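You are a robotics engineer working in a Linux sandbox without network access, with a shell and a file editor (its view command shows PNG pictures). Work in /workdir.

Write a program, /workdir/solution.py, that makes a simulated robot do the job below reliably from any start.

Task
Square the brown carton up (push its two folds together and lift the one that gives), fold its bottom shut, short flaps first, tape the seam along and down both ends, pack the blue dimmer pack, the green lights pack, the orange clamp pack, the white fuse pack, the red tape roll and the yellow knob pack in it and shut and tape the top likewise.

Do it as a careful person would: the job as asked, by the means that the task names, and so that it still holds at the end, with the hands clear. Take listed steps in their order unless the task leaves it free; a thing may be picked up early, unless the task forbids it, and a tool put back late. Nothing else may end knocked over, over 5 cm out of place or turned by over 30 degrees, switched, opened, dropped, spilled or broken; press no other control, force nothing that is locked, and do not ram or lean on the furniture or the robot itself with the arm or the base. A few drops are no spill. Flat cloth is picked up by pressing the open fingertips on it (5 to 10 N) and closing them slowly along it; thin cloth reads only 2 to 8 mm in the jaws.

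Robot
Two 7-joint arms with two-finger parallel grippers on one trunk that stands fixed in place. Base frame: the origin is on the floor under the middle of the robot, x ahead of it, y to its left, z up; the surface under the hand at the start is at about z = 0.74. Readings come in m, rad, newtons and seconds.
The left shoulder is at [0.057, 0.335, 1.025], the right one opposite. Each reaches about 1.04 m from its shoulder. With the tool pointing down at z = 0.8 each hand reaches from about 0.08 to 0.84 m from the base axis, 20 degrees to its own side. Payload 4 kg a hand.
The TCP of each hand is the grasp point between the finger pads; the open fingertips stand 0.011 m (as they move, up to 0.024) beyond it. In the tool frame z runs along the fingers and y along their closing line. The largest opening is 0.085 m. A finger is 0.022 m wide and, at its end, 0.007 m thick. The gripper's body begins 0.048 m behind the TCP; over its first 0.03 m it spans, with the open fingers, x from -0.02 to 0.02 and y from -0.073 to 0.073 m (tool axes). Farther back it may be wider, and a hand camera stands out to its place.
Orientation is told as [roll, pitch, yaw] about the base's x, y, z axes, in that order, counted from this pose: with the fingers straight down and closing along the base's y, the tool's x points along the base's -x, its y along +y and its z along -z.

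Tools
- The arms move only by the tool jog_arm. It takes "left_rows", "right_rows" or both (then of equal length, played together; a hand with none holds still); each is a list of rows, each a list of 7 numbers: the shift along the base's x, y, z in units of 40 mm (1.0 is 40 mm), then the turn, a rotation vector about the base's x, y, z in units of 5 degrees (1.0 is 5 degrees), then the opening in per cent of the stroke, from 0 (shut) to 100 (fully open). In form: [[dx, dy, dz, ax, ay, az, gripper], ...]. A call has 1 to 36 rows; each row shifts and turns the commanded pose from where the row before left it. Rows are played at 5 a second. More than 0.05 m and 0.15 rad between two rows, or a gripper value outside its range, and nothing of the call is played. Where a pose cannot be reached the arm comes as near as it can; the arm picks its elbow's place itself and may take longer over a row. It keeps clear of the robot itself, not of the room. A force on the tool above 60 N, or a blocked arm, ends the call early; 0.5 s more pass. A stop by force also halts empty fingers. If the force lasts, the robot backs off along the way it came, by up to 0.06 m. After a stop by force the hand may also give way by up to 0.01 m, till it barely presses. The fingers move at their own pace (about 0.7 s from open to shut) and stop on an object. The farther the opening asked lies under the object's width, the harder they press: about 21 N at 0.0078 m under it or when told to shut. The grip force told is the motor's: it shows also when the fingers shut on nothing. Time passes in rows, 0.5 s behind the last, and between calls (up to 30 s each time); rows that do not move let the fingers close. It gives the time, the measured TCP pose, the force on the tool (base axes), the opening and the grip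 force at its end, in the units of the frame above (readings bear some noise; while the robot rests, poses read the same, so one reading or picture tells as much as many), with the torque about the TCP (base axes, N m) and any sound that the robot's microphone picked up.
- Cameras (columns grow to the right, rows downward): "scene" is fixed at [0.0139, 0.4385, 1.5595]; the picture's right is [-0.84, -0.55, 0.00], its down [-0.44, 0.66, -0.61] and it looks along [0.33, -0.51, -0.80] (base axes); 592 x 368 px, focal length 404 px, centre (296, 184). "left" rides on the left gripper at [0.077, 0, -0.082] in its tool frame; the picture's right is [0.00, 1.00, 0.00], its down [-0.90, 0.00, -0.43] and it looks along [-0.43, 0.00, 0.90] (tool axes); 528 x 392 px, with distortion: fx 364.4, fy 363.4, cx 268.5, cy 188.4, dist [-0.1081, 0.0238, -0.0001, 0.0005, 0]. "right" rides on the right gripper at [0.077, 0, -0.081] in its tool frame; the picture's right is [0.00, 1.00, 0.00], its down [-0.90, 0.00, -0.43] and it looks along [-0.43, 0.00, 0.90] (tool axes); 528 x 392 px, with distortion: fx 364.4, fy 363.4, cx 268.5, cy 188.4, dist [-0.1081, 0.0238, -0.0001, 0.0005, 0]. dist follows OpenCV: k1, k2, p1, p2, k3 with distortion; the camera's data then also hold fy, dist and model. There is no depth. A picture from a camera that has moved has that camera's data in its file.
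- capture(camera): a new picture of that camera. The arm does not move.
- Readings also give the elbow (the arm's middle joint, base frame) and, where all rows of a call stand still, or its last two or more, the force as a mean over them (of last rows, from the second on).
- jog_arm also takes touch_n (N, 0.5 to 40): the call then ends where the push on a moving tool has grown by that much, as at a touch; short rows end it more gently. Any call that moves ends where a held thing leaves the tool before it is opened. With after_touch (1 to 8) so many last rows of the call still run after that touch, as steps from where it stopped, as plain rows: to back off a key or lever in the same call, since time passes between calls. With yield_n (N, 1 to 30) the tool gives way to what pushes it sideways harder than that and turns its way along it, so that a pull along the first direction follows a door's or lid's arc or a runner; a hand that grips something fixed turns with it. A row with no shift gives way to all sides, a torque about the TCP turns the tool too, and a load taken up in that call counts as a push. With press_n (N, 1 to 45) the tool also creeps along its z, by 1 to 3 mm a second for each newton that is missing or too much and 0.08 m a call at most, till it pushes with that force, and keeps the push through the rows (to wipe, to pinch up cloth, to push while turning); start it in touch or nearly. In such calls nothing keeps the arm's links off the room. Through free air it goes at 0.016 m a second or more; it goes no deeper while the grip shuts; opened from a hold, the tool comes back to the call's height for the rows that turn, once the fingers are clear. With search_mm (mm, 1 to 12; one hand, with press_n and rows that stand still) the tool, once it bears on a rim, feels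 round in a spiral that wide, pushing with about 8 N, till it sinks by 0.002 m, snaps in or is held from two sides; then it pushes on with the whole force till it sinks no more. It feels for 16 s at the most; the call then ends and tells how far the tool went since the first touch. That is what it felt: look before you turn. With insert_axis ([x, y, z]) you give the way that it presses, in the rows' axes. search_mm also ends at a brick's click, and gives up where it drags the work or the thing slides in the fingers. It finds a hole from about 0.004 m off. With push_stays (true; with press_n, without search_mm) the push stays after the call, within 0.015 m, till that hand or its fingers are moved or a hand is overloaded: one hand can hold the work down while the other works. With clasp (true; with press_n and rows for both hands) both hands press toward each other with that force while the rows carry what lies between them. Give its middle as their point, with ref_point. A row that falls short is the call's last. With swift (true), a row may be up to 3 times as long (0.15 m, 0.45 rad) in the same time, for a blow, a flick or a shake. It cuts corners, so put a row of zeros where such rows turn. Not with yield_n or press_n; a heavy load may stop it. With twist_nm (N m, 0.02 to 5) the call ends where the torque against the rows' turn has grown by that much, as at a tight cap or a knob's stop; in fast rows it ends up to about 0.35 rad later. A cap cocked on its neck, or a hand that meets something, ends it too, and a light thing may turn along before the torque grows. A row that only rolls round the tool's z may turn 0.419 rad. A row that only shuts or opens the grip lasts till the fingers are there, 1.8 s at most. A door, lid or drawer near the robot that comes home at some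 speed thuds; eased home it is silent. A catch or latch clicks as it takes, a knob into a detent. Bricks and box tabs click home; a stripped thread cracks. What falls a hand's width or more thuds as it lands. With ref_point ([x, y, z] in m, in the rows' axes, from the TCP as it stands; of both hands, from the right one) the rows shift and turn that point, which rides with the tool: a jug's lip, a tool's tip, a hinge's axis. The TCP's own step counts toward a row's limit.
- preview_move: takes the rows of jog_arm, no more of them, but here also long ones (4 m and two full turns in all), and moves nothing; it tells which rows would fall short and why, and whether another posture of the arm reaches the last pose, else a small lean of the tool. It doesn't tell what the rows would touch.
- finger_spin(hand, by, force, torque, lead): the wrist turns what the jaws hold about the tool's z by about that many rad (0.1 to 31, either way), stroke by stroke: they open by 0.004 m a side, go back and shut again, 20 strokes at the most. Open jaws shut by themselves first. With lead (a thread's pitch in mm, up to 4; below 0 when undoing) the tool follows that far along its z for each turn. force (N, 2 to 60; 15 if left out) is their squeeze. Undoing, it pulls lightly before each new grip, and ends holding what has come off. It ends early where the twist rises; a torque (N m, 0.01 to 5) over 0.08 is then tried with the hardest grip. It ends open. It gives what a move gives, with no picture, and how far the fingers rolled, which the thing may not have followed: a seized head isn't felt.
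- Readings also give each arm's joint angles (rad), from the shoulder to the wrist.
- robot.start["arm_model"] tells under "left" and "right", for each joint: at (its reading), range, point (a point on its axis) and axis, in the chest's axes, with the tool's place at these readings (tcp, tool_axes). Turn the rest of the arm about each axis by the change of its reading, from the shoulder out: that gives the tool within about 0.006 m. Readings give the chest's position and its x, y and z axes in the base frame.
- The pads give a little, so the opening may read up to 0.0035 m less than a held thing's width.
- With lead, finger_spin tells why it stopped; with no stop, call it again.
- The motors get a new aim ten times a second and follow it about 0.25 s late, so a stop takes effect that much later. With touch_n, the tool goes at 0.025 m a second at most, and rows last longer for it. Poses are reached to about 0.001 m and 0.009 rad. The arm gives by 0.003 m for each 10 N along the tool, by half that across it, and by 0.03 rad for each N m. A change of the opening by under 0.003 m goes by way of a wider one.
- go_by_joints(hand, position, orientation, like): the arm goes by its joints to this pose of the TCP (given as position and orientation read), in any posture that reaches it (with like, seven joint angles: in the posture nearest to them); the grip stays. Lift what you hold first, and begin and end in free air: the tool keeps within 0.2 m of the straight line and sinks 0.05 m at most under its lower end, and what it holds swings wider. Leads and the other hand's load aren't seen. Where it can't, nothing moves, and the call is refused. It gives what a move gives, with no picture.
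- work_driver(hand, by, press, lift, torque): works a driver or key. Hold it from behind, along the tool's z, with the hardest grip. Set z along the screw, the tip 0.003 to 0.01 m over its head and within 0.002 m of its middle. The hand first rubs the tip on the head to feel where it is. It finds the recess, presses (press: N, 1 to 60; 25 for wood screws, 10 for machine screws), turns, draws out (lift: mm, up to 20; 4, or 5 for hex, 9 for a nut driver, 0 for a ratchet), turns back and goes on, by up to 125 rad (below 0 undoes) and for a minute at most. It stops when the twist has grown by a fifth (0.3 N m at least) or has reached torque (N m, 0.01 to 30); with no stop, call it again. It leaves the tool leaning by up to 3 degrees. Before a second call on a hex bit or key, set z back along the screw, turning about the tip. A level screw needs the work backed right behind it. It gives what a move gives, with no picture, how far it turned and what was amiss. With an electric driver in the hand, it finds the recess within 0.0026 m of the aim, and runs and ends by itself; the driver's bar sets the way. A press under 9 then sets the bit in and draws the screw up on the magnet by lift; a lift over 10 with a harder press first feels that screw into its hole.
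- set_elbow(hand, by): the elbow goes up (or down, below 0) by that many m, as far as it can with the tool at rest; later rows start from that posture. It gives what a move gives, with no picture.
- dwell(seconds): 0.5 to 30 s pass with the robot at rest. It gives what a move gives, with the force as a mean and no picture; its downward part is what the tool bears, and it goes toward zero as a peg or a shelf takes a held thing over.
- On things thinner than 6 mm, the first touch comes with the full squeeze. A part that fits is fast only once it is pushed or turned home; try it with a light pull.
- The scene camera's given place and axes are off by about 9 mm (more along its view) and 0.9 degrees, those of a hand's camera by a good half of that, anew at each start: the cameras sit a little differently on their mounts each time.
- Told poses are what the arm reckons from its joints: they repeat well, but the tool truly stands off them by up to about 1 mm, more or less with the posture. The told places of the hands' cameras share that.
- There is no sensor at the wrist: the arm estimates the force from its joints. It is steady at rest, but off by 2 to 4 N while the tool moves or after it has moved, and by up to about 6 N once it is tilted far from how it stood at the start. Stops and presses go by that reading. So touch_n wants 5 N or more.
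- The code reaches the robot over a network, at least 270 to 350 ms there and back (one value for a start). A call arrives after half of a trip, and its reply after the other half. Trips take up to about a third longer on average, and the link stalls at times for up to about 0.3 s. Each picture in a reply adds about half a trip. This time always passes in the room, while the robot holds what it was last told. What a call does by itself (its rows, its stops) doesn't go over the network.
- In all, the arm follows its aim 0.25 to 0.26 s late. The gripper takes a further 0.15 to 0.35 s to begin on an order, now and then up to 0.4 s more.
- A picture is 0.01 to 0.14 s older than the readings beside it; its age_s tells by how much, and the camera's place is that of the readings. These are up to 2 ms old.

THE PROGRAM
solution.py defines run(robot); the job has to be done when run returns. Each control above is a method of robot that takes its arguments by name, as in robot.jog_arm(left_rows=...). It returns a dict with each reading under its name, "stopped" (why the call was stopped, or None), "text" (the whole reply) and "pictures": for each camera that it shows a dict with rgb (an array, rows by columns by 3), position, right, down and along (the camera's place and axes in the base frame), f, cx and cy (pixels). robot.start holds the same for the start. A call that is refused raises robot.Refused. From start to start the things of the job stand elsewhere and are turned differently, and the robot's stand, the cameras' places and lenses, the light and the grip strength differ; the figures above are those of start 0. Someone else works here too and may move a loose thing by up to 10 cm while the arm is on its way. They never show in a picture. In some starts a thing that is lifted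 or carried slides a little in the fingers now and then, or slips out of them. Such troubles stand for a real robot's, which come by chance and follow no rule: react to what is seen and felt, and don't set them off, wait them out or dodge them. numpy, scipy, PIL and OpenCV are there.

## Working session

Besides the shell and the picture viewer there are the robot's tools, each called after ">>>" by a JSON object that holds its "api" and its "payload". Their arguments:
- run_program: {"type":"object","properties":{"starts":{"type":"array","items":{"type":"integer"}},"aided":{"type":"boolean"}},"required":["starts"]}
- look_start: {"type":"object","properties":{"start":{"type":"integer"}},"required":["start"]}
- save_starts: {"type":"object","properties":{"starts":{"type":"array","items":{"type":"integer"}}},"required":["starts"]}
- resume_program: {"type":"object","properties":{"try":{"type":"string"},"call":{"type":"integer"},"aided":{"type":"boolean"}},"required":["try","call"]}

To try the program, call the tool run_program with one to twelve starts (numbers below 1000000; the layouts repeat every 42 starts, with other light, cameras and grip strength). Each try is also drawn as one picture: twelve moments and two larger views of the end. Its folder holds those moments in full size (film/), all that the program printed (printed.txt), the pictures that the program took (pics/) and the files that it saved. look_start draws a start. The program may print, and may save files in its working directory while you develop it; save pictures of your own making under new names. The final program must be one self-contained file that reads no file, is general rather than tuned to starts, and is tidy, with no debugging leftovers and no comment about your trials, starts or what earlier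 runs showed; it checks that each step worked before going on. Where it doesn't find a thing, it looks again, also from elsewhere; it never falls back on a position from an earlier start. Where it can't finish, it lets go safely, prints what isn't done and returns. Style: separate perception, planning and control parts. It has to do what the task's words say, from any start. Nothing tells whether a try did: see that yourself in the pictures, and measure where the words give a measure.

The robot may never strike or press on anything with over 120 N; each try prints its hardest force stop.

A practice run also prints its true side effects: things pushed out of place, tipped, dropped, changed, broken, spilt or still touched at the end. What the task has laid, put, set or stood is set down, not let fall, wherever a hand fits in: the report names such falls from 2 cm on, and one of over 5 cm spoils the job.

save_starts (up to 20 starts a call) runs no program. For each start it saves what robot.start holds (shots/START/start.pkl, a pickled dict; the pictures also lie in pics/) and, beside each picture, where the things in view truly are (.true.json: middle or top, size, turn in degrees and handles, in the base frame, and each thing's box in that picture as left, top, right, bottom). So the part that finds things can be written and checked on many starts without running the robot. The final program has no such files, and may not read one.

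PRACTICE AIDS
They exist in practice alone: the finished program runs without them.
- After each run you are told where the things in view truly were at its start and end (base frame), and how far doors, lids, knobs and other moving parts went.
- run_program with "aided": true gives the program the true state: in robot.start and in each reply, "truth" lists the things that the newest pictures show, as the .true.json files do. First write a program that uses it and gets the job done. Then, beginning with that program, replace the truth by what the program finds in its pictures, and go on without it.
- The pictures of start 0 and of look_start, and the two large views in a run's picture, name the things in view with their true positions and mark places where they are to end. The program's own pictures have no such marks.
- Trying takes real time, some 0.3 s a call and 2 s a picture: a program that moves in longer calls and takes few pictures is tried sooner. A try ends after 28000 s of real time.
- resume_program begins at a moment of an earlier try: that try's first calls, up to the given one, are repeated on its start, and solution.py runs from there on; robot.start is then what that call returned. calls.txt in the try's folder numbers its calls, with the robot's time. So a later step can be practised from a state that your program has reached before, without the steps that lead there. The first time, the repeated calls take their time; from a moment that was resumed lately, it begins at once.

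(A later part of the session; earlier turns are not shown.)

```bash
cd /workdir; cat src/c_control.py src/e_steps.py src/z_debug.py
```

```text
# ---------------------------------------------------------------- control

class Arms:
    """The two arms: queues rows for them, plays the rows and keeps the latest readings."""

    ROW_TIME = 0.2
    ROWS_A_CALL = 36

    def __init__(self, robot, planner):
        self.robot, self.planner, self.read = robot, planner, robot.start
        self.aim = {h: self.pose(h) for h in HANDS}         # where the queued rows end
        self.opening = {h: STROKE for h in HANDS}
        self.load = {h: NO_LOAD for h in HANDS}
        self.queue = []

    def call(self, name, **arguments):
        reply = getattr(self.robot, name)(**arguments)
        if 'left_position' in reply:
            self.read = reply
        return reply

    def pose(self, hand):
        turn = Rotation.from_euler('xyz', self.read[hand + '_orientation']).as_matrix()
        return frame(self.read[hand + '_position'], turn @ DOWN)

    def joints(self, hand):
        return np.array(self.read[hand + '_joint angles'])

    def force(self, hand):
        return np.array(self.read[hand + '_ft_force'])

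    def width(self, hand):
        return self.read[hand + '_width']

    def picture(self, camera):
        return self.call('capture', camera=camera)['pictures'][camera]

    def add(self, paths, speed=0.24, turn=0.74, opening=None):
        """Queue a path (or one pose) for each of the hands named, to be played together."""
        self.opening.update(opening or {})
        paths = {h: path if isinstance(path, list) else [path] for h, path in paths.items()}
        for i in range(max(map(len, paths.values()))):
            goal = {h: path[min(i, len(path) - 1)] for h, path in paths.items()}
            n = max(pieces(self.aim[h], goal[h], speed * self.ROW_TIME, turn * self.ROW_TIME) for h in goal)
            for j in range(n):
                poses = {h: blend(self.aim[h], goal[h], (j + 1) / n) for h in goal}
                self.queue.append((dict(self.aim) if j == 0 else {**self.queue[-1][0], **self.queue[-1][1]},
                                   poses, dict(self.opening)))
            self.aim.update(goal)
        return self

    def pause(self, hands, rows, opening=None):
        """Queue rows that stand still."""
        return self.add({h: [self.aim[h]] * rows for h in hands}, opening=opening)

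    def play(self, carrying=False, **options):
        """Play the queue. Returns why it ended early (a touch, a lost load), or None."""
        queue, self.queue = self.queue, []
        while queue:
            part, queue = queue[:self.ROWS_A_CALL], queue[self.ROWS_A_CALL:]
            hands = [h for h in HANDS if any(h in poses for _, poses, _ in part)]
            rows = {h + '_rows': [self.row(before[h], poses.get(h, before[h]), opening[h])
                                  for before, poses, opening in part] for h in hands}
            stop = self.call('jog_arm', **rows, **options)['stopped']
            if not stop:
                continue
            goal, row = dict(self.aim), re.search(r'row (\d+)', stop)
            self.aim = {h: self.pose(h) for h in HANDS}
            if 'left the tool' in stop and not carrying and row:
                left_over = part[int(row.group(1)) - 1:] + queue
                before, poses, opening = left_over[0]
                self.add({**before, **poses}, opening=opening)
                queue, self.queue = self.queue + left_over[1:], []
                self.aim, self.opening = goal, dict(left_over[-1][2])
            elif 'left the tool' in stop or ('touch_n' in options and 'touch' in stop):
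                return stop
            else:
                raise Trouble('an arm was stopped: ' + stop)
        return None

    @staticmethod
    def row(before, after, opening):
        step, turn = (place(after) - place(before)) / 0.04, np.degrees(turn_between(before, after)) / 5
        return [*map(float, step), *map(float, turn), float(np.clip(100 * opening / STROKE, 0, 100))]

    def move(self, paths, speed=0.24, turn=0.74, opening=None, **options):
        return self.add(paths, speed, turn, opening).play(**options)

    def swing(self, hand, joints, goal):
        """Go straight through joint space to the posture `joints`, whose pose is `goal`."""
        start = self.joints(hand)
        n = int(np.abs(joints - start).max() / 1.1) + 1
        for i in range(1, n + 1):
            q = start + (joints - start) * i / n
            p, R, _, _ = self.planner.chains[hand].forward(q[None])
            pose = goal if i == n else frame(p[0], R[0])
            angles = Rotation.from_matrix(pose[:3, :3] @ DOWN).as_euler('xyz')
            stop = self.call('go_by_joints', hand=hand, position=place(pose).tolist(), orientation=angles.tolist(),
                             like=q.tolist())['stopped']
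            self.aim[hand] = self.pose(hand) if stop else pose
            if stop:
                raise Trouble('an arm was stopped: ' + stop)

    def approach(self, options, touches=(), opening=None, what='a move'):
        """Choose how to do a move and queue the way to its start.

        Each option holds, for one hand or for both, a list of ways whose paths are equally long.
        Returns the way chosen for each hand.
        """
        self.play()
        cost, order = BARRED, None
        for option in options if isinstance(options, list) else [options]:
            cost, order = min((cost, order), self.planner.choose(self, option, touches), key=lambda pair: pair[0])
            if cost < GOOD * len(option):
                break
        if order is None:
            raise Trouble('no arm posture for ' + what)
        plans = dict(order)
        if len(order) == 2 and all(plan.joints is None for plan in plans.values()) and \
                ball_gap(plans['left'].lead_balls[:, None], plans['right'].lead_balls).min() > 0.04:
            leads = {h: refine([self.aim[h]] + plan.lead, step=0.047, turn=0.146)[0][1:] for h, plan in order}
            self.add(leads, opening=opening)
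        else:
            for hand, plan in order:
                if plan.lead:
                    self.add({hand: plan.lead}, opening=opening)
                if plan.joints is not None:
                    self.play()
                    self.swing(hand, plan.joints, plan.after[0])
                    self.add({hand: plan.after[1]}, opening=opening)
        return {h: plan.way for h, plan in order}


# ---------------------------------------------------------------- the steps

RIM = HEIGHT / 2
CLASP_OPENING = 0.06


def box_size(flaps_below, flaps_above):
    """Centre offset and size of the block that the standing carton fills."""
    low, high = RIM + FLAP * flaps_below + CARD, RIM + FLAP * flaps_above + CARD
    return vec(0, 0, (high - low) / 2), vec(LENGTH + 2 * CARD, WIDTH + 2 * CARD, low + high)


def wall_grip(normal, lean, slant, point):
    """Both fingertips' narrow sides on a wall: the hand leans toward `lean`, `slant` degrees off the wall.

    The camera is on the side away from the wall, unless the hand stands off it steeply enough.
    """
    side = 1 if slant < 60 else -1
    R = axes_from(-(normal * sin(slant) + lean * cos(slant)), normal * side)
    return with_point(point, R, (-FINGER * side, 0, tip_depth(CLASP_OPENING)))


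def flap_tip(outward, hinge, angle, radius, lean, along=0.0):
    """Shut fingers on the outside of a flap that has turned inward by `angle`."""
    run, face = EZ * cos(angle) - outward * sin(angle), outward * cos(angle) + EZ * sin(angle)
    R = axes_from(-(EZ * cos(lean) + outward * sin(lean)), outward)
    point = hinge + np.cross(EZ, outward) * along + run * radius + face * (CARD / 2 + FINGER * abs(face @ R[:, 0]))
    return with_point(point, R, (0, 0, tip_depth(0)))


class Job:
    def __init__(self, robot):
        self.room = Room()
        self.arms = Arms(robot, Planner(robot.start, self.room))
        self.box = None

    def set_box(self, pose, flaps_below, flaps_above):
        self.box = pose
        offset, size = box_size(flaps_below, flaps_above)
        self.room.put('carton', pose @ frame(offset), size)

    def square(self, flat):
        """`flat` lies on the table under the middle of the lower wall, its y toward the left fold."""
        arms, mouth = self.arms, 0.045

        def left(y, z, lean):
            return flat @ with_point((0, y, z), rx(-lean) @ rz(-90) @ DOWN, (-FINGER, 0, tip_depth(CLASP_OPENING)))

        def right(y, z, lean, finger, yaw):
            side = finger * (mouth / 2 + 0.001 * (finger + 1)) * cos(yaw)
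            return flat @ with_point((0, y, z), rx(lean) @ rz(yaw) @ DOWN, (0, side, tip_depth(mouth)))

        def pushing(a, yaw):
            press, slide = np.interp(a, (8, 20, 45), (0.025, 0.008, 0.002)), 0.11 * (1 - cos(a))
            rise = 0.0084 + WIDTH * sin(a) - np.interp(a, (0, 8, 20, 90), (0, 0, 0.006, 0.0094))
            return (left(LENGTH / 2 - slide - press, 0.0052 + 0.002 * a / 90, 13 + max(0, a - 50) / 3),
                    right(-LENGTH / 2 - slide + press - WIDTH * cos(a), rise, 25, -1, yaw))

        def leaning(a, lean, yaw, lift=-0.003):
            return right(-LENGTH / 2 - 0.07 - WIDTH * cos(a), 0.0065 + 0.137 * sin(a) + lift, lean, 1, yaw)

        angles = (0, 4, 8, 12, 16, 20, 30, 45, 60, 75, 90)
        near = left(LENGTH / 2 + 0.007, 0.0052, 13)
        arc = [pushing(a, 0)[0] for a in angles]
        away = [shifted(arc[-1], flat[:3, :3] @ step) for step in (vec(0, 0.03, 0), vec(0, 0.16, 0.24))]
        ways = {'left': [Way([raised(near, 0.12), near] + arc + arc[-1:] * 2 + away + away[-1:] * 5)], 'right': []}
        for yaw in (0, 180):
            near = right(-LENGTH / 2 - WIDTH - 0.010, 0.0084, 25, -1, yaw)
            level = [leaning(90, 25, yaw)] + [leaning(90, 0, yaw)] * 3
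            over = [leaning(a, 0, yaw) for a in np.linspace(99, 135, 5)]
            ways['right'].append(Way([raised(near, 0.12), near] + [pushing(a, yaw)[1] for a in angles] + level + over))
        way = arms.approach(ways, ('table', 'carton'), {'left': CLASP_OPENING, 'right': mouth}, 'squaring')
        lefts, rights = way['left'].path, way['right'].path
        arms.add({'left': raised(lefts[1], 0.02), 'right': raised(rights[1], 0.02)})
        arms.add({'left': lefts[1], 'right': rights[1]}, speed=0.06)
        arms.move({'left': lefts[2], 'right': rights[2]}, speed=0.03)
        report(arms, 'push')
        arms.move({'left': lefts[3:8], 'right': rights[3:8]}, speed=0.04)
        report(arms, 'opening')
        arms.move({'left': lefts[8:13], 'right': rights[8:13]}, speed=0.07)
        report(arms, 'up')
        arms.add({'right': rights[13]}, speed=0.03).add({'right': rights[14]}, speed=0.06, turn=0.5)
        arms.move({'left': away})
        report(arms, 'held')
        arms.move({'right': rights[17:]}, speed=0.07)
        report(arms, 'over')
        arms.add({'right': rights[:15:-1]}, speed=0.1)
        arms.move({'right': raised(rights[16], 0.08)})
        report(arms, 'free')
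        self.set_box(flat @ frame((0, -0.11, WIDTH / 2 + CARD), rz(90) @ rx(-90)), 1, 1)

    def carry(self, course, normal, half, leans, contact=(0, 0, 0), squeeze=0.006):
        """Clasp the carton by the two walls that face along `normal` and lead it through `course`."""
        arms, ways = self.arms, {h: [] for h in HANDS}
        for h, lean, slant in itertools.product(HANDS, leans, (33, 47, 66)):
            n = normal * SIDE[h]
            off, on = (wall_grip(n, lean, slant, contact + n * (half + gap)) for gap in (0.022, -squeeze))
            first, last = course[0] @ off, course[-1] @ off
            ways[h].append(Way([raised(first, 0.1), first] + [B @ on for B in course] + [last, raised(last, 0.1)]))
        way = arms.approach(ways, ('carton',), dict.fromkeys(HANDS, CLASP_OPENING), 'carrying the carton')
        path = {h: way[h].path for h in HANDS}
        arms.add({h: path[h][1] for h in HANDS})
        arms.move({h: path[h][2] for h in HANDS}, speed=0.05)
        report(arms, 'clasped')
        arms.add({h: path[h][3:-3] for h in HANDS}, speed=0.12, turn=0.5)
        arms.move({h: path[h][-3] for h in HANDS}, speed=0.04, carrying=True)
        report(arms, 'set down')
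        arms.add({h: path[h][-2] for h in HANDS}, speed=0.05)
        arms.move({h: path[h][-1] for h in HANDS})
        report(arms, 'let go')

    @staticmethod
    def course(start, goal, corners):
        """Poses of the carton from start to goal, with its lowest corner just clear of the table."""
        poses = [blend(start, goal, share) for share in np.linspace(0, 1, pieces(start, goal, 1.0, 0.14) + 1)]
        return [start] + [raised(B, TABLE_Z + 0.015 - apply(B, corners)[:, 2].min()) for B in poses] + [goal]

    def corners(self, flaps_below, flaps_above):
        offset, size = box_size(flaps_below, flaps_above)
        return offset + np.array(list(itertools.product((-0.5, 0.5), repeat=3))) * size

    def stand_up(self, spot, yaw):
        goal = frame((*spot, TABLE_Z + RIM + FLAP), rz(yaw))
        leans = [EZ * sin(a) - EY * cos(a) for a in (20, 40, 60, 80)]
        self.carry(self.course(self.box, goal, self.corners(1, 1)), EX, LENGTH / 2 + CARD, leans)
        self.set_box(goal, 1, 1)

    def turn_to(self, spot, yaw):
        """Pinch a long flap and swing the empty carton round by it."""
        arms, goal, options = self.arms, frame((*spot, place(self.box)[2]), rz(yaw)), []
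        course = [raised(blend(self.box, goal, share), 0.03) for share in np.linspace(0, 1, 7)]
        for h in ('right', 'left'):
            options.append({h: []})
            for side, flip, pitch in itertools.product((-1, 1), (0, 180), (0, -25, 25)):
                grip = frame((0, side * (WIDTH + CARD) / 2, RIM + 0.05), ry(pitch) @ rz(flip) @ DOWN)
                back = grip @ frame((0, 0, -0.06))
                options[-1][h].append(Way([self.box @ back] + [B @ grip for B in [self.box] + course + [goal]] + [goal @ back]))
        (hand, way), = arms.approach(options, ('carton',), what='turning the carton').items()
        arms.add({hand: way.path[1]}, speed=0.1, opening={hand: 0.04}).play()
        arms.pause([hand], 1, {hand: 0}).play()
        report(arms, 'pinched')
        arms.move({hand: way.path[2]}, speed=0.05, carrying=True)
        arms.picture('scene')
        report(arms, 'lifted')
        arms.move({hand: way.path[3:-2]}, speed=0.1, turn=0.5, carrying=True)
        report(arms, 'turned')
        arms.move({hand: way.path[-2]}, speed=0.05, carrying=True)
        report(arms, 'down')
        arms.pause([hand], 4, {hand: 0.04}).move({hand: way.path[-1]})
        report(arms, 'free')
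        self.set_box(goal, 1, 1)

    def fold_pair(self, axis, half, height, angles, radius, leans):
        arms, ways = self.arms, {h: [] for h in HANDS}
        for h, (first, last) in itertools.product(HANDS, leans):
            outward = axis * SIDE[h]
            arc = [self.box @ flap_tip(outward, outward * half + EZ * height, a, radius, lean)
                   for a, lean in zip(angles, np.linspace(first, last, len(angles)))]
            before = shifted(arc[0], self.box[:3, :3] @ outward * 0.025)
            ways[h].append(Way([raised(before, 0.02), before] + arc + [arc[-1] @ frame((0, 0, -0.13))]))
        way = arms.approach(ways, ('carton',), dict.fromkeys(HANDS, 0), 'folding flaps')
        path = {h: way[h].path for h in HANDS}
        arms.add({h: path[h][1] for h in HANDS})
        for i in range(2, len(path['left']) - 1, 2):
            arms.move({h: path[h][i:min(i + 2, len(path[h]) - 1)] for h in HANDS}, speed=0.06)
            report(arms, 'fold')
        arms.picture('scene')
        arms.move({h: path[h][-1] for h in HANDS}, speed=0.12)
        report(arms, 'folded')


# ---------------------------------------------------------------- debugging (not in the final program)
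import sys, traceback, pickle, time, os
np.set_printoptions(precision=4, suppress=True, linewidth=170)
TRUTH = {}
class Spy:
    def __init__(s, robot):
        s.r = robot; s.n = 0; s.start = dict(robot.start); s.Refused = robot.Refused; s.last = s.start
        if 'arm_model' not in s.start:
            s.start['arm_model'] = pickle.load(open('/workdir/shots/19/start.pkl', 'rb'))['arm_model']
        s.note(robot.start)
    def note(s, r):
        for t in r.get('truth') or []: TRUTH[t['name']] = dict(t, at=s.n)
    def __getattr__(s, name):
        def f(**k):
            r = getattr(s.r, name)(**k); s.n += 1; s.note(r)
            if 'left_position' in r:
                s.last = r
                with open('log.txt', 'a') as fh: fh.write(repr((s.n, name, k, {a: b for a, b in r.items() if a not in ('text', 'pictures')})) + '\n')
                extra = [l for l in r['text'].split('\n') if not l.startswith(('t:', 'left_', 'right_', 'chest', 'left joints', 'right joints', 'hardest', 'stops so'))]
                if extra or r['stopped']: print(f'  [{s.n}] TEXT', [e[:150] for e in extra] or r['stopped'])
            return r
        return f
SPY = None
def say(*a): print(f"[{SPY.n} {SPY.last['t']:.0f}s]", *a)
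def report(arms, tag=''):
    c = TRUTH.get('brown carton', {})
    def state(h):
        e = (place(arms.pose(h)) - place(arms.aim[h])) * 1000
        return f"{h[0].upper()} F{arms.force(h).round(1)} e{e.round(1)} w{arms.width(h)*1000:.1f}"
    say(tag, c.get('centre'), c.get('yaw'), c.get('tilt'), ' '.join(f"{''.join(w[0] for w in n.split()[2:])}={x['now']:.1f}" for n, x in sorted(TRUTH.items()) if 'now' in x and abs(x['now']) > 0.6 and n.split()[2:] not in (['back', 'wall'], ['right', 'wall'])), state('left'), state('right'))
def save(name, job):
    if type(SPY.r).__name__ == 'Mock': return say('CHECKPOINT', name)
    arms = job.arms; arms.play()
    pickle.dump(dict(n=SPY.n, aim=arms.aim, opening=arms.opening, load=arms.load, room=arms.planner.room.__dict__, truth=TRUTH,
                     job={k: v for k, v in job.__dict__.items() if k not in ('arms', 'room', 'eyes')}), open(f'/workdir/ck/{name}.pkl', 'wb'))
    say('CHECKPOINT', name, SPY.n)
def load(name, job):
    d = pickle.load(open(f'/workdir/ck/{name}.pkl', 'rb')); arms = job.arms
    SPY.n = d['n']; arms.aim, arms.opening, arms.load = d['aim'], d['opening'], d['load']
    arms.planner.room.__dict__.update(d['room']); job.__dict__.update(d['job'])
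    for k, v in d['truth'].items(): TRUTH.setdefault(k, v)
def run(robot):
    global SPY
    out = sys.stdout
    if type(robot).__name__ != 'Mock': sys.stdout = open('out.txt', 'w', buffering=1)
    SPY = Spy(robot)
    try: main(SPY)
    except Exception: traceback.print_exc(file=sys.stdout)
    sys.stdout = out
def why(pl, hand, path, load, touches):
    ch = pl.chains[hand]; path, = refine(path)
    span = norm([apply(M, (0, 0, -0.3095)) - ch.shoulder for M in path], axis=1)
    s = f'{hand} span {span.min():.2f}-{span.max():.2f}'
    q = ch.postures(path[0])
    if not len(q): return s + ' no posture'
    c, miss = ch.track(q, path); cost, b = pl.rate(hand, c, load, touches); cost += BARRED * (miss > LOST); i = cost.argmin(); b = b[i]
    hg = pl.room.gap(b[:, HAND], touches); mg = np.minimum(c[i] - ch.limits[:, 0], ch.limits[:, 1] - c[i])
    return s + ' cost %.1f arm %.3f hand %.3f@%s own %.3f margin %.2f@%s jump %.2f miss %.3f n %d/%d' % (cost[i], pl.room.gap(b[:, 1:ARM.stop]).min(), hg.min(), tuple(map(int, np.unravel_index(hg.argmin(), hg.shape))), ball_gap(b[:, :5], b[:, HAND]).min(), mg.min(), tuple(map(int, np.unravel_index(mg.argmin(), mg.shape))), np.abs(np.diff(c[i], axis=0)).max() if len(path) > 1 else 0, miss[i], (cost < 100).sum(), len(path))
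_choose = Planner.choose
def _spy_choose(self, arms, ways, touches):
    t = time.time(); best = _choose(self, arms, ways, touches)
    say('  plan %.1fs' % (time.time() - t), 'cost %.1f' % best[0], [(h[0], '%.1f' % p.cost, [w is p.way for w in ways[h]].index(True), len(p.lead), None if p.joints is None else p.joints.round(1).tolist()) for h, p in best[1] or ()])
    if (best[1] is None and not os.environ.get('NOWHY')) or os.environ.get('WHY'):
        for h in ways:
            for i, w in enumerate(ways[h][:30]): print('     ', i, why(self, h, w.path, arms.load[h], touches))
    return best
Planner.choose = _spy_choose
```

```bash
cd /workdir; for f in dev/x0.py dev/x1.py dev/x4.py dev/x5.py dev/x6.py dev/mock.py dev/cam.py; do echo "#### $f"; cat $f; done
```

```text
#### dev/x0.py
def setup(job, dx=0, dy=0):
    r=job.room; r.wall_y=-0.725+dy
    r.put('leaflet', frame((0.70+dx,-0.195+dy,0.84),ry(36)), (0.12,0.46,0.36))
    r.put('gun', frame((0.41+dx,-0.53+dy,0.77)), (0.32,0.14,0.06))
    r.put('goods', frame((0.39+dx,0.14+dy,0.765)), (0.27,0.19,0.052))
def show_truth():
    for n,t in TRUTH.items():
        if 'carton' in n and 'leaflet' not in n or 'tape' in n: print('   ',{k:v for k,v in t.items() if k not in ('box','moves','shut_open','handles')})
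both=lambda f:{h:f(h) for h in HANDS}
def true_box(job):
    a,b=vec(*TRUTH['brown carton']['centre']),TRUTH['brown carton inside']
    yaw=yaw_of(job.box)+wrap(TRUTH['brown carton']['yaw']-yaw_of(job.box),180)
    return frame((*b['top'][:2],a[2]),rz(yaw))
GUN_BALLS=np.array([(0,0,0,0.028),(-0.05,0.025,0,0.035),(-0.105,0.058,0,0.06),(-0.16,0.035,0,0.03),(-0.24,0.0335,0,0.02),(-0.28,0.0335,0,0.02)])
def gun_load(GT): return np.column_stack([apply(inverse(GT),GUN_BALLS[:,:3]),GUN_BALLS[:,3]])
def gun_in_hand(arms,GT):
    G=arms.pose('right')@inverse(GT); g=TRUTH['blue tape gun']
    c=apply(inverse(G),g['centre']); h=apply(inverse(G),g['handles'][0])
    a=atan2(h[2]-c[2],c[0]-h[0]); m=(c+h)/2
    D=frame([m[0],0,m[2]],ry(a))@frame([0.1885,0,0]); out=inverse(D)@GT
    print('   in hand: turned %.1f'%a,'tcp',place(out).round(4),'tau %.1f'%np.degrees(np.arcsin(out[0,2])),'y',c[1].round(4),h[1].round(4))
    return out
def view_ends(job,B):
    arms=job.arms
    arms.move({'left':raised(arms.aim['left'],0.08)},opening={'left':STROKE})
    for yaw,x,pitch in ((180,0.11,0),(0,-0.11,0)):
        try:
            w=arms.approach({'left':[Way([B@frame((x,y,RIM+0.06),rx(-l)@rz(yaw)@DOWN)]) for y,l in ((0.02,15),(0.04,25),(0.02,35))]})
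            arms.play(); arms.picture('left')
        except Trouble as e: print(e)
    arms.picture('scene')
#### dev/x1.py
def main(robot):
    job=Job(robot); setup(job); arms=job.arms
    arms.picture('left'); arms.picture('right')
    job.square(frame((0.37,-0.125,TABLE_Z)))
    arms.picture('scene'); save('squared',job)
    job.stand_up((0.39,-0.21),85)
    arms.picture('scene'); arms.picture('left'); arms.picture('right'); report(arms); show_truth(); save('stood',job)
    job.fold_pair(EX,LENGTH/2+CARD/2,RIM-CARD,np.linspace(0,135,10),0.05,[(20,15),(35,20)])
    arms.picture('scene'); save('short',job)
    job.turn_to((0.39,-0.2),28)
    arms.picture('scene'); save('turned',job)
    job.fold_pair(EY,WIDTH/2+CARD/2,RIM,np.linspace(0,90,6),0.042,[(25,25),(40,40)])
    arms.picture('scene'); report(arms); show_truth(); save('long',job)
#### dev/x4.py
def main(robot):
    job=Job(robot); arms=job.arms; load('stood',job)
    half,height=LENGTH/2+CARD/2,RIM-CARD
    def tip(h,a,lean=15,r=0.05):
        o=EX*SIDE[h]; return job.box@flap_tip(o,o*half+EZ*height,a,r,lean)
    arms.approach(both(lambda h:[Way([raised(shifted(tip(h,0),job.box[:3,0]*SIDE[h]*0.025),0.02)]+[tip(h,a) for a in (0,45,90,135)])]),('carton',),both(lambda h:0))
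    arms.add(both(lambda h:[tip(h,a,15 if a<120 else 8) for a in np.linspace(0,155,11)]),speed=0.07).pause(HANDS,20).play(); report(arms,'over')
    arms.move(both(lambda h:[tip(h,a,12) for a in np.linspace(155,60,5)]+[raised(tip(h,60,12),0.08)]),speed=0.12); arms.picture('scene'); report(arms,'short')
    job.turn_to((0.39,-0.2),28); arms.picture('scene'); job.set_box(true_box(job),1,1); print(job.box)
    half,height=WIDTH/2+CARD/2,RIM
    def tip(h,a,lean=25,r=0.042):
        o=EY*SIDE[h]; return job.box@flap_tip(o,o*half+EZ*height,a,r,lean)
    arms.approach(both(lambda h:[Way([raised(shifted(tip(h,0),job.box[:3,1]*SIDE[h]*0.025),0.02)]+[tip(h,a) for a in (0,45,90)])]),('carton',),both(lambda h:0))
    for aa in ((0,15,30),(45,60),(75,90),(95,),(100,)):
        arms.move(both(lambda h:[tip(h,a) for a in aa]),speed=0.06); report(arms,f'long {aa}')
    arms.pause(HANDS,20).play(); arms.picture('scene')
    arms.move(both(lambda h:[tip(h,75),tip(h,45),shifted(raised(tip(h,45),0.06),job.box[:3,1]*SIDE[h]*0.08)]),speed=0.12); arms.picture('scene'); report(arms,'long')
    job.set_box(true_box(job),1,0.6)
    save('long',job)
    G0=frame([0.5515,-0.5755,0.769]); GT=frame([-0.198,0.0335,0],ry(-12)@rz(180)@DOWN); pick=G0@GT
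    arms.approach({'right':[Way([raised(pick,0.12),pick,raised(pick,0.25)])]},('gun','table'),{'right':0.05})
    arms.move({'right':pick},speed=0.1); arms.picture('right'); arms.pause(['right'],1,{'right':0}).play()
    arms.move({'right':raised(pick,0.25)},speed=0.12,carrying=True); arms.picture('right')
    job.GT=gun_in_hand(arms,GT); arms.load['right']=gun_load(job.GT); job.room.drop('gun')
    top=RIM+CARD/2
    def hold(x,z,pitch,roll,flip): return job.box@with_point((x,0,top+z),ry(-pitch)@rx(-roll)@rz(flip)@DOWN,(0,0,tip_depth(0.07)))
    w=arms.approach({'left':[Way([hold(-0.04,0.07,p,0,f),hold(-0.04,-0.003,p,0,f)]) for p in (15,) for f in (0,)]},('carton',),{'left':0.07})['left']
    arms.move({'left':w.path[1]},speed=0.05); arms.picture('scene'); report(arms,'held')
    save('gun',job)
#### dev/x5.py
def main(robot):
    job=Job(robot); arms=job.arms; load('gun',job); GT=job.GT
    B=job.box@frame((-0.001,0,0)); job.set_box(B,1,0)
    top=RIM+CARD/2; end=LENGTH/2+CARD; r=0.012
    def W(x,z,phi): return B@frame((x,0,z),ry(phi)@rx(90))@GT
    def rep(t,pic=False):
        if pic: arms.picture('scene')
        G=inverse(B)@arms.pose('right')@inverse(GT); R=B[:3,:3].T; c=TRUTH['brown carton']
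        say(t,'roller',((place(G)-vec(0,0,top))*1000).round(1),'F',(R@arms.force('right')).round(1),'M',(R@arms.read['right_wrist_torque']).round(2),'FL',(R@arms.force('left')).round(1),'w%.1f'%(1000*arms.width('right')),c['centre'],c['yaw'],c['tilt'])
    arms.move({'left':raised(arms.aim['left'],-0.004)},speed=0.03); rep('held')
    path=[W(end+r+0.02,top+0.06,86),W(end+r+0.015,top-0.055,86),W(end+r,top-0.055,86),W(end+r,top+r,86),W(0.02,top+r,86)]
    arms.approach({'right':[Way(path)]},('carton',))
    arms.move({'right':path[1]},speed=0.1)
    d=-0.006
    arms.move({'right':W(end+r+d,top-0.055,86)},speed=0.03); rep('press')
    arms.move({'right':W(end+r+d,top-0.008,86)},speed=0.04); rep('up')
    arms.move({'right':[W(end+r-0.003,top+0.004,86),W(end+0.003,top+r,86),W(end-0.006,top+r-0.001,86),W(end-0.016,top+r-0.004,86)]},speed=0.03); rep('corner')
    arms.move({'right':W(0.03,top+r-0.004,86)},speed=0.05); rep('half')
    arms.move({'left':[raised(arms.aim['left'],0.03),shifted(raised(arms.aim['left'],0.05),B[:3,1]*0.18)]},speed=0.15,opening={'left':STROKE}); rep('off',1)
    def elbow():
        print('  before',arms.joints('right'),arms.read['right_elbow'])
        r=arms.call('set_elbow',hand='right',by=0.3); print('  after',arms.joints('right'),arms.read['right_elbow'],r['stopped'],r['text'][:150].replace('\n',' | ')); rep('elbow')
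    elbow()
    for x,phi in ((0.0,76),(-0.03,66),(-0.06,56),(-0.09,46)):
        arms.move({'right':W(x,top+r-0.004,phi)},speed=0.05,turn=0.3); rep(f'x {x}')
    rep('',1)
    elbow()
    hold=lambda z: B@with_point((0.045,0.02,top+z),rx(-30)@rz(-90)@DOWN,(FINGER,0,tip_depth(0.04)))
    arms.move({'left':hold(0.03)},opening={'left':0.04}); arms.move({'left':hold(-0.007)},speed=0.04); rep('hold',1)
    arms.move({'right':[W(-end+0.002,top+r-0.001,45),W(-end-0.012,top+r-0.001,45),W(-end-r-0.009,top+0.002,45),W(-end-r-0.008,top-0.016,45)]},speed=0.03); rep('corner')
    arms.move({'right':W(-end-r+0.004,top-0.016,45)},speed=0.03); rep('in')
    elbow()
    for z in (-0.03,-0.05):
        arms.move({'right':W(-end-r+0.004,top+z,45)},speed=0.03); rep(f'z {z}')
    rep('',1); save('leg',job)
    for phi in (52,58,64,70):
        arms.move({'right':W(-end-r+0.004,top-0.05,phi)},speed=0.03,turn=0.2); rep(f'phi {phi}')
    rep('',1)
    for x,z in ((0.005,-0.055),(0.02,-0.06),(0.04,-0.06)):
        arms.move({'right':W(-end-r-x,top+z,66)},speed=0.03); rep(f'away {x}')
    rep('',1)
    arms.move({'right':W(-end-r-0.04,top+0.1,80)},speed=0.05); rep('gone',1)
#### dev/x6.py
def main(robot):
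    job=Job(robot); arms=job.arms; load('gun',job); GT=job.GT
    B=job.box@frame((-0.001,0,0)); job.set_box(B,1,0)
    top=RIM+CARD/2; end=LENGTH/2+CARD; r=0.012
    def W(x,z,phi): return B@frame((x,0,z),ry(phi)@rx(90))@GT
    def rep(t,pic=False):
        if pic: arms.picture('scene')
        G=inverse(B)@arms.pose('right')@inverse(GT); R=B[:3,:3].T; c=TRUTH['brown carton']
        say(t,'roller',((place(G)-vec(0,0,top))*1000).round(1),'F',(R@arms.force('right')).round(1),'M',(R@arms.read['right_wrist_torque']).round(2),'FL',(R@arms.force('left')).round(1),'w%.1f'%(1000*arms.width('right')),c['centre'],c['yaw'],c['tilt'])
    arms.move({'left':raised(arms.aim['left'],-0.004)},speed=0.03); rep('held')
    path=[W(end+r+0.02,top+0.06,86),W(end+r+0.015,top-0.055,86),W(end+r,top-0.055,86),W(end+r,top+r,86),W(0.02,top+r,86)]
    arms.approach({'right':[Way(path)]},('carton',))
    arms.move({'right':path[1]},speed=0.1); rep('free')
    for phi,d in ((86,-0.008),(86,-0.012),(86,-0.017),(100,-0.006),(100,-0.012)):
        print('---',phi,d)
        arms.move({'right':W(end+r+0.01,top-0.06,phi)},speed=0.06)
        arms.move({'right':W(end+r+d,top-0.06,phi)},speed=0.03); rep('press')
        arms.move({'right':W(end+r+d,top-0.012,phi)},speed=0.04); rep('up')
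        if 'rip' in arms.read['text']: break
        arms.move({'right':W(end+r+0.01,top-0.012,phi)},speed=0.04)
    arms.move({'right':[W(end+r+0.005,top-0.005,phi),W(end+r+0.005,top+0.015,phi),W(end+r+0.005,top+0.15,86),shifted(W(0,top+0.15,86),(0,-0.15,0))]},speed=0.1)
    view_ends(job,B)
#### dev/mock.py
"""Kinematics-only stand-in for the robot: checks that plans exist and rows are legal."""
import sys,pickle,json,numpy as np
from scipy.spatial.transform import Rotation as Rot
class Refused(Exception): pass
class Mock:
    offline=True; Refused=Refused
    def __init__(s,S,n):
        s.S=S; s.start=pickle.load(open(f'/workdir/shots/{n}/start.pkl','rb'))
        s.start['truth']=json.load(open(f'/workdir/shots/{n}/pics/000_scene.true.json'))['things']
        s.k={h:S['Chain'](s.start['arm_model'][h],np.array(s.start['chest position'])) for h in S['HANDS']}
        s.q={h:np.array(s.start[h+'_joint angles']) for h in s.k}; s.t=0; s.w={h:0.085 for h in s.k}
        s.cmd={h:s.pose(h) for h in s.k}
    def pose(s,h):
        p,R,_,_=s.k[h].forward(s.q[h][None]); return s.S['frame'](p[0],R[0])
    def reply(s):
        r=dict(stopped=None,text='t:',t=s.t,pictures={c:None for c in ('left','right','scene')})
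        for h in s.k:
            M=s.pose(h); r[h+'_position']=M[:3,3].tolist(); r[h+'_orientation']=Rot.from_matrix(M[:3,:3]@s.S['DOWN']).as_euler('xyz').tolist()
            r[h+'_joint angles']=s.q[h].tolist(); r[h+'_ft_force']=[0,0,0]; r[h+'_wrist_torque']=[0,0,0]; r[h+'_width']=s.w[h]; r[h+'_grasp_force']=0
        return r
    def jog_arm(s,left_rows=None,right_rows=None,**k):
        n=0
        for h,rows in (('left',left_rows),('right',right_rows)):
            worst=0;mg=9
            for r in rows or ():
                d=np.array(r[:3])*0.04; a=np.radians(r[3:6])*5
                assert np.linalg.norm(d)<=0.0501 and np.linalg.norm(a)<=0.1501,r
                s.cmd[h]=s.S['frame'](s.cmd[h][:3,3]+d,Rot.from_rotvec(a).as_matrix()@s.cmd[h][:3,:3])
                c,m=s.k[h].track(s.q[h][None],[s.cmd[h]]); s.q[h]=c[0,0]; worst=max(worst,m[0]); mg=min(mg,s.k[h].margin(s.q[h])); s.w[h]=r[6]*0.00085
            if worst>0.02 or mg<0.03: print('  MOCK',h,'miss %.3f margin %.2f'%(worst,mg))
            n=max(n,len(rows or ()))
        s.t+=n*0.2+0.9; return s.reply()
    def go_by_joints(s,hand,position,orientation,like):
        s.q[hand]=np.array(like); s.cmd[hand]=s.S['frame'](position,Rot.from_euler('xyz',orientation).as_matrix()@s.S['DOWN']); s.t+=3.2; return s.reply()
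    def capture(s,camera): s.t+=0.5; return s.reply()
    def dwell(s,seconds): s.t+=seconds; return s.reply()
    def set_elbow(s,hand,by): return s.reply()
if __name__=='__main__':
    for n in sys.argv[1:]:
        S={}; exec(compile(open('/workdir/solution.py').read(),'solution.py','exec'),S); print('=====',n); S['run'](Mock(S,int(n)))
#### dev/cam.py
import json,cv2,numpy as np
class Cam:
    def __init__(s,f):
        d=json.load(open(f[:-4]+'.json')); s.d=d; s.im=cv2.imread(f)
        s.p=np.array(d['position']); s.R=np.array([d['right'],d['down'],d['along']]).T
        s.K=np.array([[d['f'],0,d['cx']],[0,d.get('fy',d['f']),d['cy']],[0,0,1]]); s.D=np.array(d.get('dist',[0]*5),float)
    def ray(s,u,v):
        x=cv2.undistortPoints(np.array([[[u,v]]],float),s.K,s.D)[0,0]
        r=s.R@np.array([x[0],x[1],1]); return r/np.linalg.norm(r)
    def onz(s,u,v,z):
        r=s.ray(u,v); return s.p+r*(z-s.p[2])/r[2]
    def proj(s,P):
        P=(np.atleast_2d(P)-s.p)@s.R
        return cv2.projectPoints(P.reshape(-1,1,3),np.zeros(3),np.zeros(3),s.K,s.D)[0][:,0]
    def plane(s,o,ex,ey,w,h,res):
        a,b=np.meshgrid(np.arange(int(w/res))*res,np.arange(int(h/res))*res)
        P=np.array(o)+a[...,None]*np.array(ex)+b[...,None]*np.array(ey)
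        uv=s.proj(P.reshape(-1,3)).reshape(*a.shape,2).astype(np.float32)
        return cv2.remap(s.im,uv[...,0],uv[...,1],cv2.INTER_CUBIC)
def tri(obs):
    A=np.zeros((3,3));b=np.zeros(3)
    for c,u,v in obs:
        r=c.ray(u,v);M=np.eye(3)-np.outer(r,r);A+=M;b+=M@c.p
    return np.linalg.solve(A,b)
```

View /workdir/start0/pics/000_scene.png

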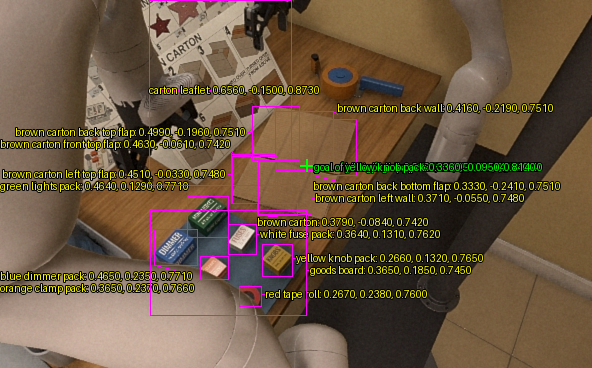

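```bash
cd /workdir; ls runs | tail -12; ls runs/031_start19; cat runs/031_start19/out.txt | cut -c1-220; tail -30 runs/031_start19/printed.txt | cut -c1-250
```

```text
022_start19
023_start19
024_start19
025_start19
026_start19
027_start19
028_start19
029_start19
030_start19
031_start19
032_start19
033_start19
calls.txt
film
film.png
log.txt
out.txt
pics
printed.txt
solution.py
[60 142s] held roller [ -38.1 -405.8  104.6] F [-0.3  1.3 -6.1] M [-0.22  0.29 -0.05] FL [ 0.1 -1.5 12.9] w22.1 [0.361, -0.136, 0.861] -152.0 90
[60 142s]   plan 0.1s cost 2.6 [('r', '1.6', 0, 0, [-0.4, 0.9, -0.8, 1.0, -0.7, 1.8, -1.3])]
[64 154s] press roller [113.   -0.9 -55.4] F [ 1.5  0.1 -4.2] M [-0.09 -0.2   0.09] FL [ 1.5 -0.9 14.2] w22.1 [0.361, -0.137, 0.861] -152.0 90
[65 156s] up roller [112.1  -0.9  -8.1] F [ 0.8  0.9 -4. ] M [-0.19 -0.27  0.16] FL [ 1.2 -1.1 14.1] w22.1 [0.361, -0.137, 0.861] -152.0 90
  [66] TEXT ['heard: rip']
[66 159s] corner roller [91.1  0.7 11.9] F [1.1 0.9 5.8] M [-0.08  0.15  0.15] FL [ 1.3 -2.  13.3] w22.1 [0.361, -0.137, 0.861] -152.0 90
  [67] TEXT ['heard: rip, rip']
[67 161s] half roller [31.7  1.4 11.7] F [1.2 1.2 8.7] M [-0.47  0.17  0.2 ] FL [ 1.1 -2.7 13.3] w22.1 [0.361, -0.137, 0.861] -152.0 90
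[69 164s] off roller [30.8  1.4 11.8] F [-0.3  0.1  8.3] M [-0.22  0.05  0.02] FL [ 0.7 -2.6 -0.2] w22.1 [0.361, -0.137, 0.861] -152.0 90
  before [-0.63   0.801 -0.752  1.438 -0.696  1.707 -1.005] [0.297, -0.5122, 1.3209]
  [70] TEXT ['right hand out of reach, approached as far as the arm can: row 1']
  after [-0.202  0.668  0.033  1.457 -0.988  2.023 -0.717] [0.314, -0.3881, 1.3549] None t: 166.6 | left_position: [0.2717, -0.0604, 0.9713] | left_orientation: [0.002, -0.262, 0.49] | left_ft_force: [2.5, -1.9, 1.7] | l
[70 167s] elbow roller [30.8  1.  11.7] F [-1.6  2.2  8.4] M [-0.36  0.1  -0.09] FL [ 1.3 -2.9  1.7] w22.1 [0.361, -0.137, 0.861] -152.0 90
  [71] TEXT ['heard: rip']
[71 169s] x 0.0 roller [ 3.4  0.2 11.6] F [-0.3 -0.8  6.4] M [-0.25 -0.2   0.15] FL [-0.6 -2.7  0. ] w22.1 [0.361, -0.137, 0.861] -152.0 90
  [72] TEXT ['heard: rip']
[72 171s] x -0.03 roller [-27.2   0.8  11.2] F [1.2 0.8 5.6] M [-0.33 -0.14  0.1 ] FL [-0.5 -2.1  0.1] w22.1 [0.361, -0.137, 0.861] -152.0 90
  [73] TEXT ['heard: rip']
[73 173s] x -0.06 roller [-56.2   0.6  10.7] F [-0.2  0.5  2.6] M [-0.13 -0.36  0.12] FL [ 0.9 -1.5  0. ] w22.1 [0.361, -0.137, 0.861] -152.0 90
  [74] TEXT ['heard: rip']
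[74 176s] x -0.09 roller [-87.1   1.   10.4] F [-2.4  0.6  2.4] M [-0.2  -0.31 -0.05] FL [ 0.7 -3.9 -0.6] w22.1 [0.361, -0.137, 0.861] -152.0 90
[75 176s]  roller [-87.1   1.   10.4] F [-2.4  0.6  2.4] M [-0.2  -0.31 -0.05] FL [ 0.7 -3.9 -0.6] w22.1 [0.361, -0.137, 0.861] -152.0 90
  before [-0.915  0.487 -0.176  2.096 -0.476  1.895  0.466] [0.175, -0.4891, 1.3969]
  [76] TEXT ['right hand out of reach, approached as far as the arm can: row 1']
  after [-0.916  0.487 -0.176  2.098 -0.476  1.894  0.468] [0.1751, -0.488, 1.397] None t: 177.5 | left_position: [0.2717, -0.0605, 0.9714] | left_orientation: [0.0, -0.262, 0.49] | left_ft_force: [2.6, -3.1, -0.3] | lef
[76 178s] elbow roller [-87.3   0.9  10.3] F [-2.2  0.6  3.1] M [-0.16 -0.33  0.06] FL [ 0.8 -4.  -0.3] w22.1 [0.361, -0.137, 0.861] -152.0 90
[79 182s] hold roller [-87.    0.7  10.2] F [0.  0.9 2. ] M [-0.06 -0.3   0.26] FL [ 1.2 -3.6 11.1] w22.1 [0.361, -0.138, 0.861] -152.0 90
[80 186s] corner roller [-123.4    0.   -17. ] F [-1.2  1.  -2.6] M [-0.36  0.46  0.08] FL [ 0.5 -1.5 11. ] w22.1 [0.361, -0.138, 0.861] -152.0 90
  [81] TEXT ['heard: rip']
[81 188s] in roller [-116.1    0.3  -19. ] F [-5.9  0.9 -3.9] M [-0.11  1.03 -0.07] FL [ 0.2 -2.2 10.7] w22.1 [0.361, -0.138, 0.861] -152.0 90
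  before [-0.96   0.541 -0.148  2.138 -0.389  1.827  0.529] [0.179, -0.5101, 1.386]
  [82] TEXT ['right hand out of reach, approached as far as the arm can: row 1']
  after [-0.96   0.541 -0.148  2.138 -0.389  1.827  0.529] [0.179, -0.5101, 1.386] None t: 188.7 | left_position: [0.4237, -0.1604, 0.938] | left_orientation: [0.005, -0.536, -1.085] | left_ft_force: [1.2, -1.4, 10.8] | 
[82 189s] elbow roller [-115.8    0.2  -18.9] F [-5.5  0.9 -3.8] M [-0.09  0.99  0.  ] FL [ 0.4 -1.8 10.8] w22.1 [0.361, -0.138, 0.861] -152.0 90
  [83] TEXT ['heard: snap']
[83 190s] z -0.03 roller [-115.6    0.1  -33.9] F [-4.1  1.9 -3.1] M [-0.31  1.1   0.07] FL [ 0.1 -0.6 11.3] w22.3 [0.361, -0.138, 0.861] -152.0 90
  [84] TEXT ['heard: rip']
[84 192s] z -0.05 roller [-115.4    0.1  -53.1] F [-5.3 -0.7 -3.1] M [-0.28  0.95  0.04] FL [-0.1 -1.  10.9] w22.3 [0.361, -0.138, 0.861] -152.0 90
[85 192s]  roller [-115.4    0.1  -53.1] F [-5.3 -0.7 -3.1] M [-0.28  0.95  0.04] FL [-0.1 -1.  10.9] w22.3 [0.361, -0.138, 0.861] -152.0 90
[85 192s] CHECKPOINT leg 85
  [86] TEXT ['heard: snap']
[86 194s] phi 52 roller [-116.5    0.3  -53. ] F [-7.1 -0.2 -4. ] M [-0.16  1.16  0.02] FL [ 0.1 -1.2 11.2] w22.3 [0.361, -0.138, 0.861] -152.0 90
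[87 196s] phi 58 roller [-117.6    0.1  -51.1] F [-9.7  0.9 -0.1] M [-0.09  1.05 -0.23] FL [ 0.  -0.6 11.9] w22.3 [0.362, -0.138, 0.861] -151.0 90
[88 198s] phi 64 roller [-119.9    1.9  -48.8] F [-12.2   0.7   5.6] M [-0.25  1.03 -0.1 ] FL [ 0.1 -0.7 11. ] w23.3 [0.362, -0.138, 0.861] -151.0 90
[89 199s] phi 70 roller [-120.1    4.2  -47. ] F [-11.1   0.2  11. ] M [-0.03  1.27  0.31] FL [ 0.8 -1.3 10.6] w24.0 [0.362, -0.138, 0.861] -151.0 90
[90 199s]  roller [-120.1    4.2  -47. ] F [-11.1   0.2  11. ] M [-0.03  1.27  0.31] FL [ 0.8 -1.3 10.6] w24.0 [0.362, -0.138, 0.861] -151.0 90
[91 202s] away 0.005 roller [-123.8    1.2  -54.9] F [-5.2 -0.5  1. ] M [0.02 0.55 0.18] FL [ 1.7 -0.7 12.6] w23.5 [0.362, -0.138, 0.861] -151.0 90
[92 203s] away 0.02 roller [-134.7   -0.4  -61.4] F [-1.7  1.5 -4.5] M [-0.22  0.25 -0.01] FL [ 1.7 -0.7 12.7] w22.1 [0.362, -0.138, 0.861] -151.0 90
[93 205s] away 0.04 roller [-155.2    0.   -61.1] F [-0.5  0.5 -5.1] M [-0.    0.35  0.22] FL [ 1.8 -1.1 13. ] w22.1 [0.362, -0.138, 0.861] -151.0 90
[94 205s]  roller [-155.2    0.   -61.1] F [-0.5  0.5 -5.1] M [-0.    0.35  0.22] FL [ 1.8 -1.1 13. ] w22.1 [0.362, -0.138, 0.861] -151.0 90
[96 210s] gone roller [-154.3    0.3   98.8] F [-1.2  1.6 -4.4] M [-0.24  0.27  0.09] FL [ 1.1 -2.2 10.7] w22.1 [0.362, -0.138, 0.861] -151.0 90
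```

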